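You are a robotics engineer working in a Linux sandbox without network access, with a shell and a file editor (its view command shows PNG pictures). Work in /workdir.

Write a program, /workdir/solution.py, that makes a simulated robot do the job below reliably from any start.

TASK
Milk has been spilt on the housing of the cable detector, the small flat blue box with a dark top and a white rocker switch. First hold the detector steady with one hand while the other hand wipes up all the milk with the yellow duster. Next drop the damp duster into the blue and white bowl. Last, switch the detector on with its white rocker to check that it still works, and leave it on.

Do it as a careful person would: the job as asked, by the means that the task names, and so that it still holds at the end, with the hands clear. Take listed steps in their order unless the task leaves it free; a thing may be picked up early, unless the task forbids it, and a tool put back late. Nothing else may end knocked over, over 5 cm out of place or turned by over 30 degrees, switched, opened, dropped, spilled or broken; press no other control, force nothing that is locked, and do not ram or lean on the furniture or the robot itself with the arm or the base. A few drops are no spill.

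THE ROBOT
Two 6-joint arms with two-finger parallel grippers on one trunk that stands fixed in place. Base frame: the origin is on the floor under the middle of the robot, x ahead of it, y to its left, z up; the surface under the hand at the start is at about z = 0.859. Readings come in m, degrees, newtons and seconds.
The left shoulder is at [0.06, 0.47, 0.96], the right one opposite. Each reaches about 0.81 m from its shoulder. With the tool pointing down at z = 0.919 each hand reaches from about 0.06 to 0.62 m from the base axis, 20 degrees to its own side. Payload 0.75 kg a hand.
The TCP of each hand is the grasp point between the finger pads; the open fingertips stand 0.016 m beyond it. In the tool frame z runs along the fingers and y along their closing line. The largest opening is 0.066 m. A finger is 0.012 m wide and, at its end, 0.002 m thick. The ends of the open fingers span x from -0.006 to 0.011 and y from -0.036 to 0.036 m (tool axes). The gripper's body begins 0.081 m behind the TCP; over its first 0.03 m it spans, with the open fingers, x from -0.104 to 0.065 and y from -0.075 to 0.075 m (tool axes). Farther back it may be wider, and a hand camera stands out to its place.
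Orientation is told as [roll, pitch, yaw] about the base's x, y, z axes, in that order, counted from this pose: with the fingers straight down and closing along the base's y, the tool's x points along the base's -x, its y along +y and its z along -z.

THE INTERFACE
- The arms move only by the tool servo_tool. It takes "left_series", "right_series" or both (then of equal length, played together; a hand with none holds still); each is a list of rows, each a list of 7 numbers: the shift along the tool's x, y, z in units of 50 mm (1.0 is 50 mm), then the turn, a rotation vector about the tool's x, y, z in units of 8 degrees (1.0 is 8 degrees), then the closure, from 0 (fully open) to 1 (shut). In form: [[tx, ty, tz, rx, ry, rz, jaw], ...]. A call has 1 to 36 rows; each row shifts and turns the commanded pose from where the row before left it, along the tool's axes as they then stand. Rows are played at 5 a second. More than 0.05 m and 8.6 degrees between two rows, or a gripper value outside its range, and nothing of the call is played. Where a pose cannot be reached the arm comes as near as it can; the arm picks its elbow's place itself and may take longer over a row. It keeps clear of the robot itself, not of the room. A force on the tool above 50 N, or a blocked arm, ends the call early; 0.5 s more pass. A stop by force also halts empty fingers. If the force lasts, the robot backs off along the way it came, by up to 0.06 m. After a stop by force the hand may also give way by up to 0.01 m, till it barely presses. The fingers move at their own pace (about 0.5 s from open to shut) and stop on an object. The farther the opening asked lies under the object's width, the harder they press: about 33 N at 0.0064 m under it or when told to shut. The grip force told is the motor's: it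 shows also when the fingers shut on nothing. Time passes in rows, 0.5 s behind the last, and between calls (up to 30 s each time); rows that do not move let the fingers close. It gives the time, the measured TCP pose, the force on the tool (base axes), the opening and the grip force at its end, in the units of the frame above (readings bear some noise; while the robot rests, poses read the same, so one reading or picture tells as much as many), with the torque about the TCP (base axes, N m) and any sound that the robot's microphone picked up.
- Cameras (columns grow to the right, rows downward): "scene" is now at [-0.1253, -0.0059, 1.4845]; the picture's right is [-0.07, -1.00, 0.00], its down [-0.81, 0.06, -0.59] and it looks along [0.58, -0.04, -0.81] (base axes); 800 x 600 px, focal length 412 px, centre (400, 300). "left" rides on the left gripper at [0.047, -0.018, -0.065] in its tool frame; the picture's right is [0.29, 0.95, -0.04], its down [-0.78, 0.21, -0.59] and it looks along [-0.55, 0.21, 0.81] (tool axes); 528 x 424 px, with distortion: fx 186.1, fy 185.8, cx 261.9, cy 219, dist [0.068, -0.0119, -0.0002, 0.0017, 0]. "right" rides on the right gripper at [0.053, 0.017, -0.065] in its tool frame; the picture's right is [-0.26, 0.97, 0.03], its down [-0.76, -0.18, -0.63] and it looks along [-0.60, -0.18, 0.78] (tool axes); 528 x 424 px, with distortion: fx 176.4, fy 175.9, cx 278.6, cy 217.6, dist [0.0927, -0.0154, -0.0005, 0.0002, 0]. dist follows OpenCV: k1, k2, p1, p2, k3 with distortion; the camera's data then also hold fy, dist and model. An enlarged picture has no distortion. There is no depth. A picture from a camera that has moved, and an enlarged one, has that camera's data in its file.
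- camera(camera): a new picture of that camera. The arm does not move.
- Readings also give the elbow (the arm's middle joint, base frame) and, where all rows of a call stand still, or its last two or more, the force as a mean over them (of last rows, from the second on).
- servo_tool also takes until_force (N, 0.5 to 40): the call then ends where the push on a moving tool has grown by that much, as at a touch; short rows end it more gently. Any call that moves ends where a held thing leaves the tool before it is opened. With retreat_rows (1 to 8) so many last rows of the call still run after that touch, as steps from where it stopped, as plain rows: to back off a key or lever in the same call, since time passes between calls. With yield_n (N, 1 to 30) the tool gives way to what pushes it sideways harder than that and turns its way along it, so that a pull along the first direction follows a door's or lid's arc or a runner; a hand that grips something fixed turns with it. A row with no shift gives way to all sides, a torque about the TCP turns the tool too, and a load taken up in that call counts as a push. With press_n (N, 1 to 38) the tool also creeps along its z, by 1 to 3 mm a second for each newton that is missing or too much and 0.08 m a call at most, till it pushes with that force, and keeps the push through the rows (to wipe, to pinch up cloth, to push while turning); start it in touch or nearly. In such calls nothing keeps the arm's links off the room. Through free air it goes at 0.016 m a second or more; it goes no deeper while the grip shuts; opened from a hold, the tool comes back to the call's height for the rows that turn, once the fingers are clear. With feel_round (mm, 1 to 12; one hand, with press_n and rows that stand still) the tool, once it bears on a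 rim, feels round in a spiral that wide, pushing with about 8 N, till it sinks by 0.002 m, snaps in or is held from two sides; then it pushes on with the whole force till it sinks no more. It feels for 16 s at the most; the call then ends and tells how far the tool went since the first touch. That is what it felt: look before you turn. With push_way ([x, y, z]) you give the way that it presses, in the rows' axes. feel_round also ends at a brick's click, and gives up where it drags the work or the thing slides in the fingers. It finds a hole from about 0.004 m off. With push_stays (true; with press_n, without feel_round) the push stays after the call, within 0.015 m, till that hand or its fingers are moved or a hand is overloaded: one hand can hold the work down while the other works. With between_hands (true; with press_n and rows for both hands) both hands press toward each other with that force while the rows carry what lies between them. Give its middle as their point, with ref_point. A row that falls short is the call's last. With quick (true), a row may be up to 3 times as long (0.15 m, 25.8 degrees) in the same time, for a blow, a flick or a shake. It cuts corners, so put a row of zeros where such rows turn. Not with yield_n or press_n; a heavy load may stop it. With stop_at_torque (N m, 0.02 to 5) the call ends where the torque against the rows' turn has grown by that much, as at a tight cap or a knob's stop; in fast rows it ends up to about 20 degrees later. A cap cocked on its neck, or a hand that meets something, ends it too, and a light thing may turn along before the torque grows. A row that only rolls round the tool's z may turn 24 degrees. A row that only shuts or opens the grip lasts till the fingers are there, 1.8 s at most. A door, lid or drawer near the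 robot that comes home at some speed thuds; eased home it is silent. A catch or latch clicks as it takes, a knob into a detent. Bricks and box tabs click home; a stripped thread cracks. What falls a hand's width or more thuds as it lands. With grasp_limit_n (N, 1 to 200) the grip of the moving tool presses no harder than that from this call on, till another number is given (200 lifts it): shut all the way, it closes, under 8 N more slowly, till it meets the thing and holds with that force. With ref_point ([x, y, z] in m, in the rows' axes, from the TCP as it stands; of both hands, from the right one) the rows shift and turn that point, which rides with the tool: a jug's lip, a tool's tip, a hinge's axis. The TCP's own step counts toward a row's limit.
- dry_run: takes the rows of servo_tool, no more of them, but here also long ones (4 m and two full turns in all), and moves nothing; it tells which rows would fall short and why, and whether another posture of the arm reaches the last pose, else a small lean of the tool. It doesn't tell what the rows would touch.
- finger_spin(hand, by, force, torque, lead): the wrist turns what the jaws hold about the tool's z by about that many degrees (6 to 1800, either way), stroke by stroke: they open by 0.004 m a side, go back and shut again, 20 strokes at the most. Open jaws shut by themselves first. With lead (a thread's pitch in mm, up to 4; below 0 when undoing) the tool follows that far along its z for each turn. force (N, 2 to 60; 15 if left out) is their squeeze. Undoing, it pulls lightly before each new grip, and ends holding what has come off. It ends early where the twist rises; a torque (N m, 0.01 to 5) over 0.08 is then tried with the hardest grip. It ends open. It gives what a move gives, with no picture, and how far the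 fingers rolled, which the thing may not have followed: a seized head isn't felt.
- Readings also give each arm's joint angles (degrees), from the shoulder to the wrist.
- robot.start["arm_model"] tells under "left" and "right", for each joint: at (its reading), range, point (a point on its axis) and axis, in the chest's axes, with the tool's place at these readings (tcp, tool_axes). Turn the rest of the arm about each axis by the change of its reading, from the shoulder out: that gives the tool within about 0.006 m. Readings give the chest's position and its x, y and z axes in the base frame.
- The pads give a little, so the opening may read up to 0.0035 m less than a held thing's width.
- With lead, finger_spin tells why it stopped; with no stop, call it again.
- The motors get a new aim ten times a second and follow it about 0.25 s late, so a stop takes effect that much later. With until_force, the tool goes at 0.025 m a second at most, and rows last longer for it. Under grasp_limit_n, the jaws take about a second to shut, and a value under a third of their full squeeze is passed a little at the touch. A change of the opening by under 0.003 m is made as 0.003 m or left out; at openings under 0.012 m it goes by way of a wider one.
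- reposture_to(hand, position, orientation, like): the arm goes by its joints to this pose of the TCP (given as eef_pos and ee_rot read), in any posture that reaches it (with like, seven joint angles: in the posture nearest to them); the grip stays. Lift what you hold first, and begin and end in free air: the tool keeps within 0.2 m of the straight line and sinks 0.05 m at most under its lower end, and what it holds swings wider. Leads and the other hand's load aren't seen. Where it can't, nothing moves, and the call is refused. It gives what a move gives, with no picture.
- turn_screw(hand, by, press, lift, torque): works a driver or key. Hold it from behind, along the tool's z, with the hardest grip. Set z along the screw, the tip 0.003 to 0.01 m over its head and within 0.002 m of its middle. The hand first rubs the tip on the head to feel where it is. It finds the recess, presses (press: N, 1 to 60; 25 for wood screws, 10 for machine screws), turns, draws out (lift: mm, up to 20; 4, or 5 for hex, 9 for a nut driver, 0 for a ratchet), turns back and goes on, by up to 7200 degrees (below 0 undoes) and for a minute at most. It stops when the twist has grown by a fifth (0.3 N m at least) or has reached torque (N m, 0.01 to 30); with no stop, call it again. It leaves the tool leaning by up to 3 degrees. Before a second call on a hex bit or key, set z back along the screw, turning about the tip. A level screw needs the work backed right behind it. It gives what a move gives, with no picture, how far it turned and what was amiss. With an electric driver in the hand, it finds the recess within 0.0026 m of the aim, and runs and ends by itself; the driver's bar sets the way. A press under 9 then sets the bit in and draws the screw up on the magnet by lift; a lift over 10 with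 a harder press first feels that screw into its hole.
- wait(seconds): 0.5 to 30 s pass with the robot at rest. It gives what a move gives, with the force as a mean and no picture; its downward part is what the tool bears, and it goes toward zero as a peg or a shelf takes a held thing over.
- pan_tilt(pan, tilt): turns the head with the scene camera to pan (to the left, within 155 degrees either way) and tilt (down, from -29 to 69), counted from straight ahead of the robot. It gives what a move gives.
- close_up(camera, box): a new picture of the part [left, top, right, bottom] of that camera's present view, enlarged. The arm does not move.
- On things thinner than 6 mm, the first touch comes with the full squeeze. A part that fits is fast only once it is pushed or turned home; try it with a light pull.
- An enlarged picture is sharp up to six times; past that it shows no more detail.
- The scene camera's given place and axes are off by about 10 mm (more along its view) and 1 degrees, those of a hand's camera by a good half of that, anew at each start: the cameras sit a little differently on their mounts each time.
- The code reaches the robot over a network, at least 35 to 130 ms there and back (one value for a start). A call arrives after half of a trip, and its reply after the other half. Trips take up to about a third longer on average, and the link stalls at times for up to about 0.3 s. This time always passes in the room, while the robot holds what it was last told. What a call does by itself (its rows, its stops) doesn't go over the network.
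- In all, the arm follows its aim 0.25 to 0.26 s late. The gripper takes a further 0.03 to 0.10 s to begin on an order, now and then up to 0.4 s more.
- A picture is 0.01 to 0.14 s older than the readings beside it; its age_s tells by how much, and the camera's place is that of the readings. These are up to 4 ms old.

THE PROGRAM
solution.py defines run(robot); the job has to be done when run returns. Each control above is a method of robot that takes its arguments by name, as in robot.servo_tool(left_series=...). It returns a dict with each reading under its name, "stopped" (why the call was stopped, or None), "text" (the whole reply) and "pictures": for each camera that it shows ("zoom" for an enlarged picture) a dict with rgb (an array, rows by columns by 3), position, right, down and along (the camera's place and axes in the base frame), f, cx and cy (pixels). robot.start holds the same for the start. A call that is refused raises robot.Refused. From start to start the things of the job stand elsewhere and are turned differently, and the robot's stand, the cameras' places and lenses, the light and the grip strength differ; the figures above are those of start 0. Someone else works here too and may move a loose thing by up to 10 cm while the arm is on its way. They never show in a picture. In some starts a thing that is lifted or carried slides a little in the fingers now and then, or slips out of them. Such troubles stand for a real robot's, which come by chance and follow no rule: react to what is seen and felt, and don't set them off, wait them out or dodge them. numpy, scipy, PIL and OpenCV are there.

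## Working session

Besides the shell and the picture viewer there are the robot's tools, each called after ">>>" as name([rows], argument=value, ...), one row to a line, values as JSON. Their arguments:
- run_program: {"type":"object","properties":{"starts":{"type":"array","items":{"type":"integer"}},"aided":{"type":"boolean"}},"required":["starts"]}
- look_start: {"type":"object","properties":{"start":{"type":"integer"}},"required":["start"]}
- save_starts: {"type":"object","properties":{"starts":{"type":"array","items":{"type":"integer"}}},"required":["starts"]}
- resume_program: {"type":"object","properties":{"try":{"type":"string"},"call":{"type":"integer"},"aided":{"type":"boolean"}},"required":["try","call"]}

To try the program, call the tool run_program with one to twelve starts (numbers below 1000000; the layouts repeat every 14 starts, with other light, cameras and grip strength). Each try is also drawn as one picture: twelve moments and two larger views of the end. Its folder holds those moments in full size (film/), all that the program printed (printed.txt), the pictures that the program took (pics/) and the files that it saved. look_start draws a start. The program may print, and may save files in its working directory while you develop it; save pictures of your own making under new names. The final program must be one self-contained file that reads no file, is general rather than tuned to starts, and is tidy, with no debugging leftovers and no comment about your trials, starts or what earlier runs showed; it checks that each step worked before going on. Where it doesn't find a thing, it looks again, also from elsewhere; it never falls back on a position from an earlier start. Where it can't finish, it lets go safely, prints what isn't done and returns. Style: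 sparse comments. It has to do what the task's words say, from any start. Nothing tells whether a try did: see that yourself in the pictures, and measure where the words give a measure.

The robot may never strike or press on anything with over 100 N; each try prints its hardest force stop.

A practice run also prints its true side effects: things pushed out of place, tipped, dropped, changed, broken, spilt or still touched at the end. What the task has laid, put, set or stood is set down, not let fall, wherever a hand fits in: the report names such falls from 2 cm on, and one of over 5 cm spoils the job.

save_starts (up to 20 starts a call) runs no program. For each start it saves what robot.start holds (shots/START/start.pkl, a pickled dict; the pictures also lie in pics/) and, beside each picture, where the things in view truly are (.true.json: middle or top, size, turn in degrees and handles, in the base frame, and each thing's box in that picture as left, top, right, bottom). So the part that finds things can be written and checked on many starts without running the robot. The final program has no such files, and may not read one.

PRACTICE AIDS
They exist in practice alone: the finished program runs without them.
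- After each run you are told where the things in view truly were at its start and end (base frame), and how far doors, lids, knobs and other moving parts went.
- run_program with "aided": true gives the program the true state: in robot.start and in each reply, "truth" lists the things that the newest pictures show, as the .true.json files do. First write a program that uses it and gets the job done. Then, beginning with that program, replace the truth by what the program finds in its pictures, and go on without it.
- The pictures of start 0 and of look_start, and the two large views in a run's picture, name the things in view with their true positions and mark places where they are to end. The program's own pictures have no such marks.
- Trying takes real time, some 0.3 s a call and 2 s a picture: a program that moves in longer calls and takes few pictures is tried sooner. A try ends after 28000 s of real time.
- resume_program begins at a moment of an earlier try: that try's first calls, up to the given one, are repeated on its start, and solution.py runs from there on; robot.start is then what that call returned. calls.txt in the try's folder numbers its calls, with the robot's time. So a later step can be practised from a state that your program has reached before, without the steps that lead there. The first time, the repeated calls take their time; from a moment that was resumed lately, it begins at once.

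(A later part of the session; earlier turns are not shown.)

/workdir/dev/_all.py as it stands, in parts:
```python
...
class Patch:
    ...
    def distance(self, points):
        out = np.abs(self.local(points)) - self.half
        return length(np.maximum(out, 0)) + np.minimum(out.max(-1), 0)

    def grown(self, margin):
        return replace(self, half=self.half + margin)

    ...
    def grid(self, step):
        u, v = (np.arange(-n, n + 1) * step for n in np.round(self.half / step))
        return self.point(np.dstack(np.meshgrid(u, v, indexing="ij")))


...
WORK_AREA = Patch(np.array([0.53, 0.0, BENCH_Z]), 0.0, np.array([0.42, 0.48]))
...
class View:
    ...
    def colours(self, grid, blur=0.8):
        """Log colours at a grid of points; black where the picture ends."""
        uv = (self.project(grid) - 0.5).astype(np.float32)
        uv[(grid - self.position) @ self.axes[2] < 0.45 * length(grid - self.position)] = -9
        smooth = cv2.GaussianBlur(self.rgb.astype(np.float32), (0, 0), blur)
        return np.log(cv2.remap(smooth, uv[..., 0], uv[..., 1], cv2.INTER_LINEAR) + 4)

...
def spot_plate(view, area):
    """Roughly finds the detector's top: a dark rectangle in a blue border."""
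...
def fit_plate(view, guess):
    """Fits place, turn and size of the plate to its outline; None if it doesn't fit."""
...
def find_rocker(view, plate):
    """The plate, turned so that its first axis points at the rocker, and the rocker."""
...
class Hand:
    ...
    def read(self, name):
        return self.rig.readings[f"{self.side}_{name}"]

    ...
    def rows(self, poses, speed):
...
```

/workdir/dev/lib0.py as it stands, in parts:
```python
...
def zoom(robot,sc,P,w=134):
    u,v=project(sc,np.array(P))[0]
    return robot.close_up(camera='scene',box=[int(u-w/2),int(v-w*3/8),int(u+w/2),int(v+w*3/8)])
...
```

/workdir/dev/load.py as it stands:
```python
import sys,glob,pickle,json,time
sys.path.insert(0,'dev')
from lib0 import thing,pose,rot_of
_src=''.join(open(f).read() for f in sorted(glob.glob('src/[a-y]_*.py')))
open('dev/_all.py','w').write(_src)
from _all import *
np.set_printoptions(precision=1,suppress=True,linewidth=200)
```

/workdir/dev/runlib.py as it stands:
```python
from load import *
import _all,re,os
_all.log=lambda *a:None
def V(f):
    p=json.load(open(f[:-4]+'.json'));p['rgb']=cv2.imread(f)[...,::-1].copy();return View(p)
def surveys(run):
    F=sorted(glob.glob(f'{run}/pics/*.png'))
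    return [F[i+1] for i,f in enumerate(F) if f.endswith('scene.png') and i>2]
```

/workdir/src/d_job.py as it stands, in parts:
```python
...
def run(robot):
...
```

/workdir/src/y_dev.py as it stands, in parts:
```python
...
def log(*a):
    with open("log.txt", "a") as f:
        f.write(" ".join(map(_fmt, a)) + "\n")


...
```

View /workdir/dev/v.png

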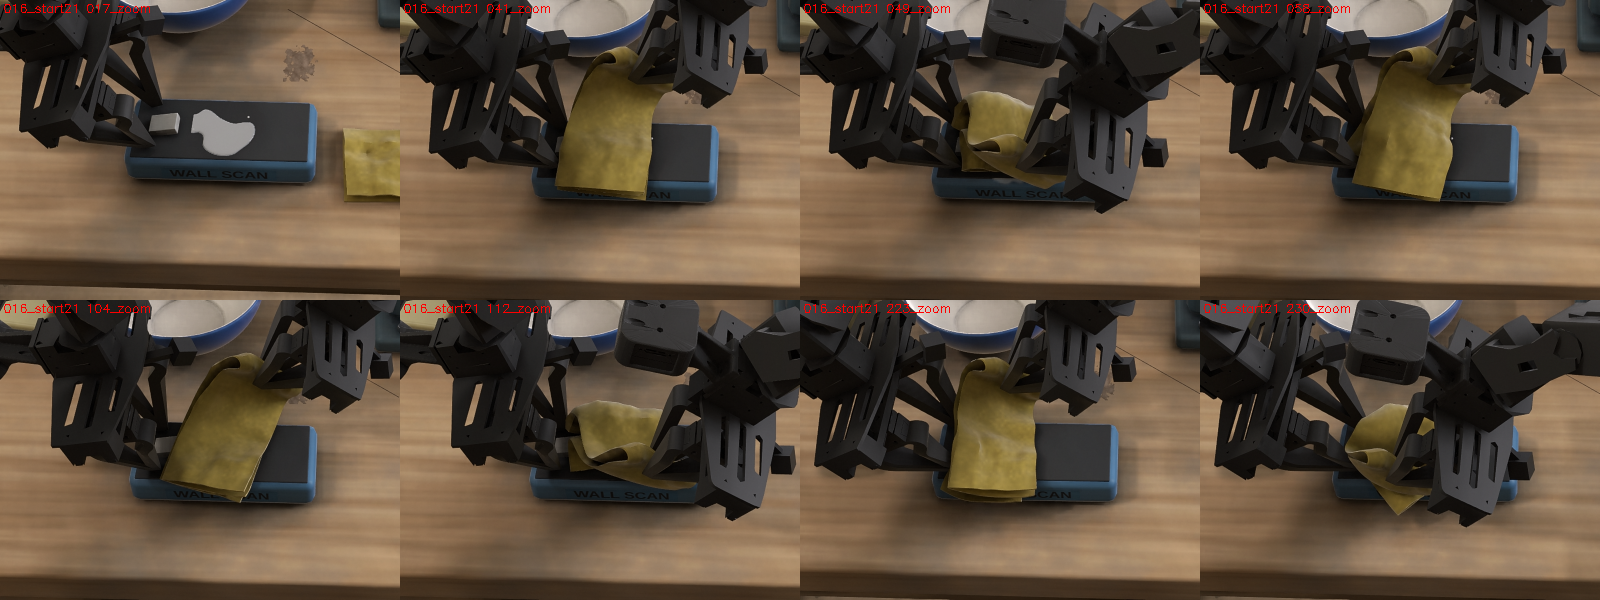

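View /workdir/dev/v2.png

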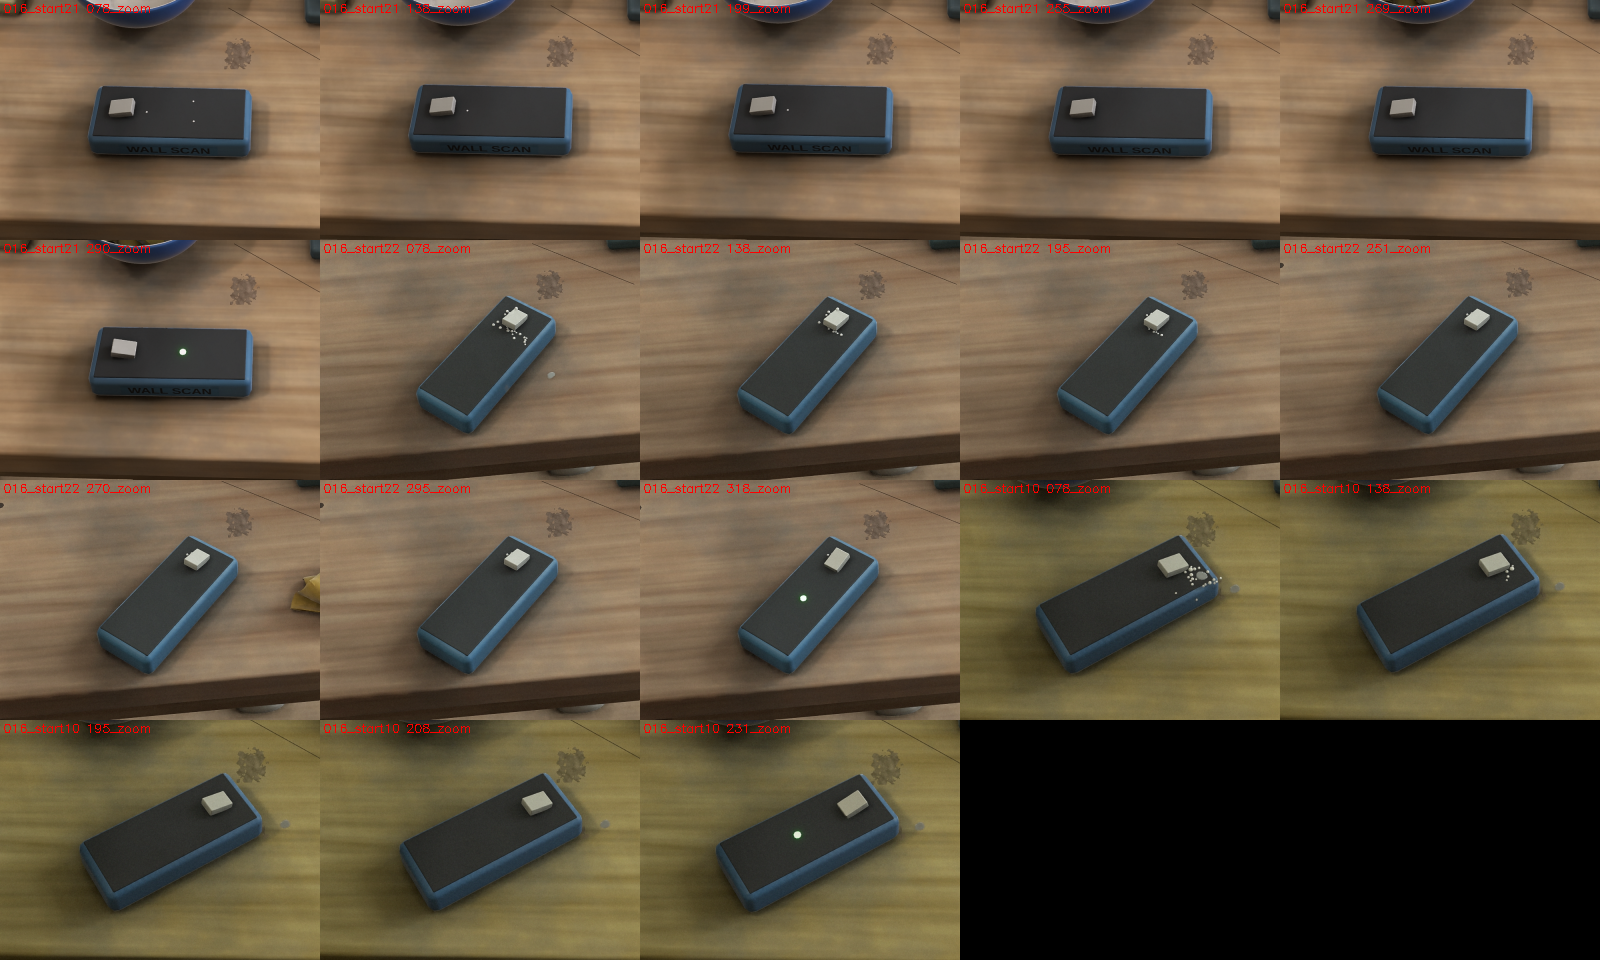

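```bash
cd /workdir && cat > dev/seq.py <<'E'
from runlib import *
# seq.py maxN run... : rectified detector in every scene zoom up to picture N
N=int(sys.argv[1]);rows=[]
for r in sys.argv[2:]:
    F=[f for f in sorted(glob.glob(f'runs/{r}/pics/*zoom.png')) if int(f[-12:-9])<=N]
    g=spot_plate(V(F[0]),WORK_AREA);v=V(F[1]);p,_=find_rocker(v,fit_plate(v,g))
    t=[]
    for f in F[1:]:
        im=(np.exp(V(f).colours(p.grown(.025).grid(.0008),.5))-4).clip(0,255).astype(np.uint8)[::-1,::-1,::-1].copy()
        cv2.putText(im,r[:4]+r[9:]+' '+f[-12:-9],(2,10),0,.35,(0,0,255),1);t.append(cv2.resize(im,(135,238)))
    rows.append(np.hstack(t[:11]))
w=max(r.shape[1] for r in rows)
cv2.imwrite('dev/v.png',np.vstack([np.pad(r,((0,0),(0,w-r.shape[1]),(0,0))) for r in rows]))
E
python3 dev/seq.py 80 016_start10 016_start22 012_start7 014_start19; grep "confirm detector" -A3 runs/016_start10/log.txt | head -4| cut -c1-160;  grep "confirm detector" -A3 runs/016_start22/log.txt | head -4| cut -c1-160
```

```text
confirm detector 0.533 0.011
  . 23.7 <l tip [276. 108. 890.] lean 20 to -43 br 138 | d 0.378 q 10 40 154> F [0.200 -1.800 10.700] w 0.0381 0.7    
  . 26.7 <l tip [278. 106. 890.] lean 21 to -43 br 138 | d 0.377 q 11 39 153> F [-0.200 -1.600 16.400] w 0.0381 1.0 12   
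  . 29.3 <r tip [287. -90. 998.] lean 0 to -92 br 59 | d 0.513 q -0 87 -0> F [-9.900 -16.200 -8.300] w 0.066 0.0    
confirm detector 0.420 0.001
  . 24.1 <l tip [315.  90. 892.] lean 31 to -35 br 146 | d 0.358 q 27 30 132> F [0.000 -1.600 7.400] w 0.038 0.0    
  . 27.2 <l tip [318.  86. 888.] lean 32 to -35 br 146 | d 0.355 q 31 28 128> F [0.700 -0.900 17.100] w 0.038 0.1 12   
  . 30.1 <r tip [ 372.  -96. 1000.] lean 0 to -54 br 50 | d 0.564 q -0 96 2> F [-14.400 -18.400 -9.200] w 0.066 0.0    
```

View /workdir/dev/v.png

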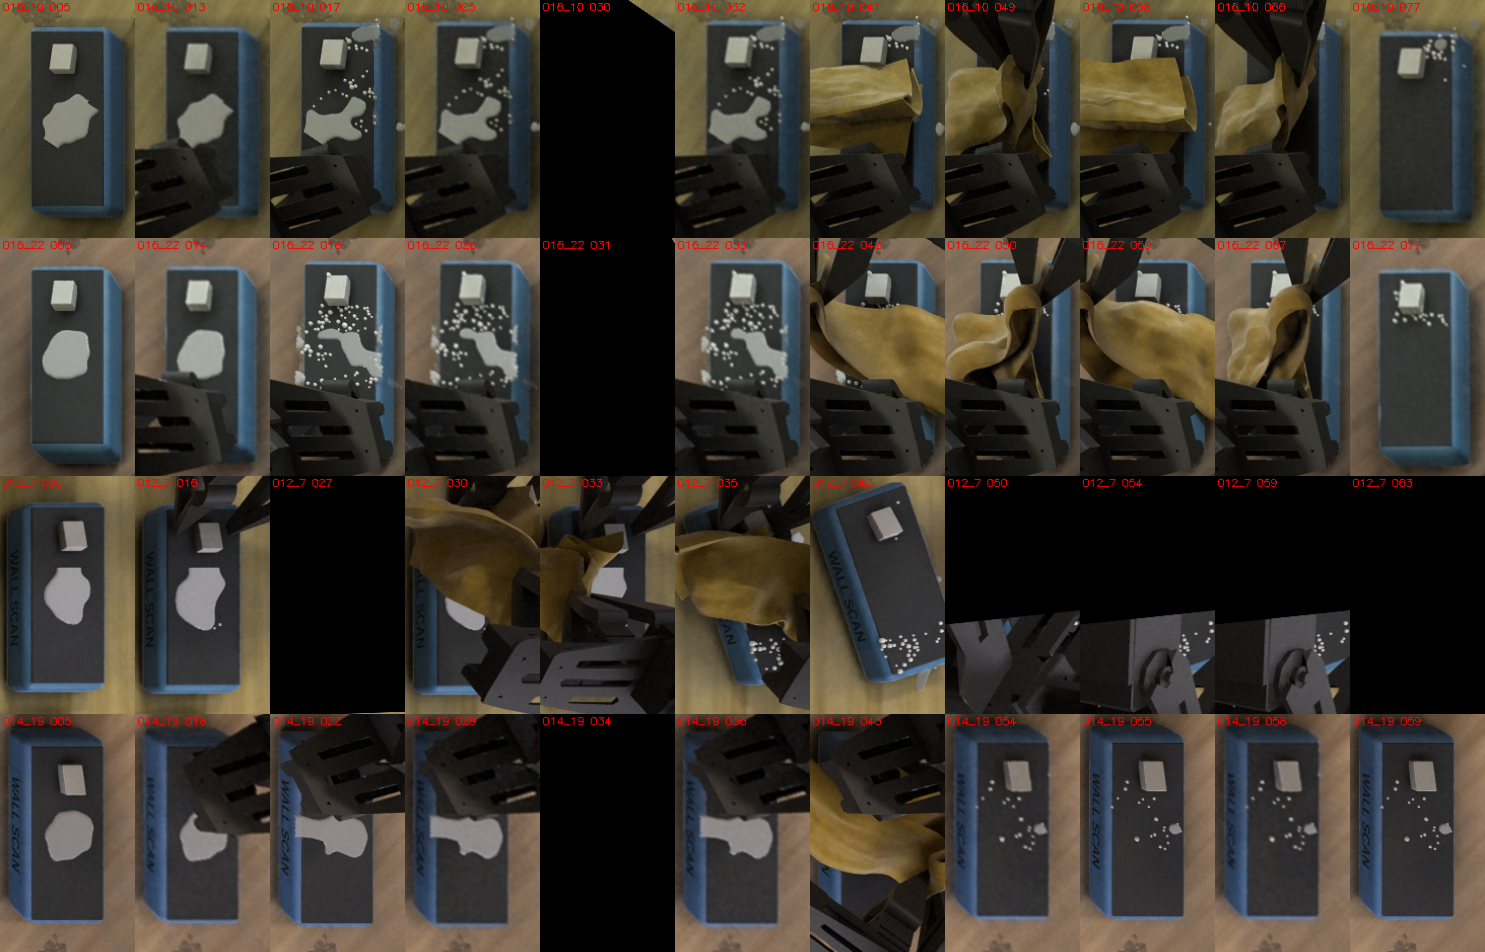

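```bash
cd /workdir && cat > dev/held.py <<'E'
from runlib import *
# held.py run-prefix... : rectified detector just after the first hold
t=[]
for r in [x for a in sys.argv[1:] for x in sorted(glob.glob(f'runs/{a}_start*'))]:
    F=sorted(glob.glob(f'{r}/pics/*zoom.png'))
    g=spot_plate(V(F[0]),WORK_AREA);v=V(F[1]);p,_=find_rocker(v,fit_plate(v,g))
    L=open(r+'/log.txt').read().split('\n');i=next(k for k,l in enumerate(L) if l.startswith('confirm det'))
    j=next(k for k in range(i,len(L)) if '<r tip' in L[k] or k==len(L)-1)
    P=[l for l in L[i-1:j] if '<l tip' in l]
    num=lambda l,pat:np.array(re.search(pat,l).group(1).split(),float)
    lean=num(P[0],r'lean (\d+)')[0];Fz=[num(l,r'F \[(.*?)\]')[2] for l in P];tips=[num(l,r'tip \[(.*?)\]') for l in P]
    grid=p.grown(.018).grid(.001)
    im=(np.exp(V(F[3]).colours(grid,.5))-4).clip(0,255).astype(np.uint8)
    im[np.abs(p.distance(grid))<.0005]=(255,0,0)
    im=cv2.resize(im[::-1,::-1,::-1].copy(),(114,210))
    cv2.putText(im,r[6:9]+r[14:]+' L%d'%lean,(2,10),0,.4,(0,255,255),1);t.append(im)
    print(r[5:],'lean',lean,'q',num(P[0],r'q (.*?)>'),'Fz',np.array(Fz),'z',[x[2] for x in tips[1:]],'slide',tips[-1][:2]-tips[1][:2])
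while len(t)%14:t.append(t[0]*0)
cv2.imwrite('dev/v.png',np.vstack([np.hstack(t[i:i+14]) for i in range(0,len(t),14)]))
E
python3 dev/held.py 013 014 015 016 | sed 's/np.float64//g'
```

```text
013_start0 lean 30.0 q [ 10.  28. -16.] Fz [ 1.7 10.5  9. ] z [(895.0), (895.0)] slide [ 1. -1.]
013_start2 lean 20.0 q [ -21.   55. -110.] Fz [ 6.1 10.  10.2] z [(892.0), (892.0)] slide [0. 0.]
013_start3 lean 30.0 q [ 18.  34. 147.] Fz [2.4 9.6 9. ] z [(894.0), (894.0)] slide [ 0. -1.]
013_start7 lean 10.0 q [  -8.   58. -133.] Fz [ 5.8 23.1 13.3] z [(896.0), (896.0)] slide [0. 1.]
014_start1 lean 30.0 q [ -28.   34. -127.] Fz [ 3.5 14.1 10. ] z [(892.0), (892.0)] slide [0. 0.]
014_start10 lean 20.0 q [ 10.  43. 154.] Fz [ 5.8  9.2 11.5] z [(891.0), (891.0)] slide [ 0. -1.]
014_start11 lean 30.0 q [ -16.   28. -153.] Fz [ 4.  12.2 12.1] z [(893.0), (893.0)] slide [0. 0.]
014_start12 lean 20.0 q [ -15.   54. -136.] Fz [ 6.6 10.3  9.4] z [(888.0), (888.0)] slide [0. 0.]
014_start13 lean 30.0 q [ 32.  48. 108.] Fz [ 5.3  9.7 11.3] z [(890.0), (890.0)] slide [1. 0.]
014_start19 lean 30.0 q [ 24.  36. 134.] Fz [3.6 6.6 9.4] z [(887.0), (884.0)] slide [ 2. -2.]
014_start4 lean 20.0 q [-21.  62. -99.] Fz [ 6.  12.2 11. ] z [(889.0), (889.0)] slide [0. 0.]
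014_start6 lean 30.0 q [ 27.  33. 131.] Fz [ 1.7  6.8 11.9] z [(889.0), (883.0)] slide [ 1. -1.]
014_start8 lean 30.0 q [ 26.  33. 132.] Fz [-0.4 12.7 12.6] z [(895.0), (895.0)] slide [0. 0.]
014_start9 lean 20.0 q [ -20.   52. -120.] Fz [ 7.  15.9 12.9] z [(893.0), (893.0)] slide [0. 0.]
015_start10 lean 20.0 q [ 10.  44. 154.] Fz [ 3.8  9.6 12.1] z [(890.0), (890.0)] slide [0. 0.]
015_start15 lean 30.0 q [ -16.   29. -152.] Fz [2.3 7.6 9.9] z [(891.0), (887.0)] slide [ 3. -2.]
015_start16 lean 20.0 q [ -20.   54. -113.] Fz [ 5.2 14.1 13. ] z [(893.0), (893.0)] slide [0. 0.]
015_start17 lean 30.0 q [ 18.  33. 148.] Fz [ 2.   9.4 11.6] z [(893.0), (893.0)] slide [ 1. -1.]
015_start18 lean 20.0 q [-22.  63. -97.] Fz [2.4 6.  9.5] z [(892.0), (888.0)] slide [ 1. -1.]
015_start20 lean 30.0 q [ 26.  32. 132.] Fz [ 1.6 10.2  8.5] z [(890.0), (890.0)] slide [ 0. -1.]
015_start22 lean 30.0 q [ 24.  33. 136.] Fz [ 2.5  6.7 10.7] z [(891.0), (888.0)] slide [ 2. -2.]
016_start10 lean 20.0 q [ 10.  43. 154.] Fz [ 5.9 10.7 16.4] z [(890.0), (890.0)] slide [ 2. -2.]
016_start17 lean 30.0 q [ 18.  34. 147.] Fz [ 1.2  8.8 16.6] z [(893.0), (893.0)] slide [ 3. -3.]
016_start21 lean 20.0 q [ -19.   50. -121.] Fz [ 5.8 20.  17.5] z [(894.0), (894.0)] slide [0. 0.]
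016_start22 lean 30.0 q [ 25.  33. 135.] Fz [ 1.8  7.4 17.1] z [(892.0), (888.0)] slide [ 3. -4.]
016_start23 lean 20.0 q [ -19.   51. -122.] Fz [ 7.6 20.2 18.3] z [(894.0), (894.0)] slide [0. 0.]
016_start24 lean 20.0 q [ 10.  44. 154.] Fz [ 6.3 16.8 17.7] z [(894.0), (894.0)] slide [ 0. -1.]
016_start26 lean 20.0 q [ -14.   53. -138.] Fz [ 5.9 13.2 17.5] z [(895.0), (895.0)] slide [ 1. -2.]
016_start27 lean 30.0 q [ 33.  48. 106.] Fz [-0.5  6.7 18.5] z [(892.0), (892.0)] slide [ 1. -2.]
```

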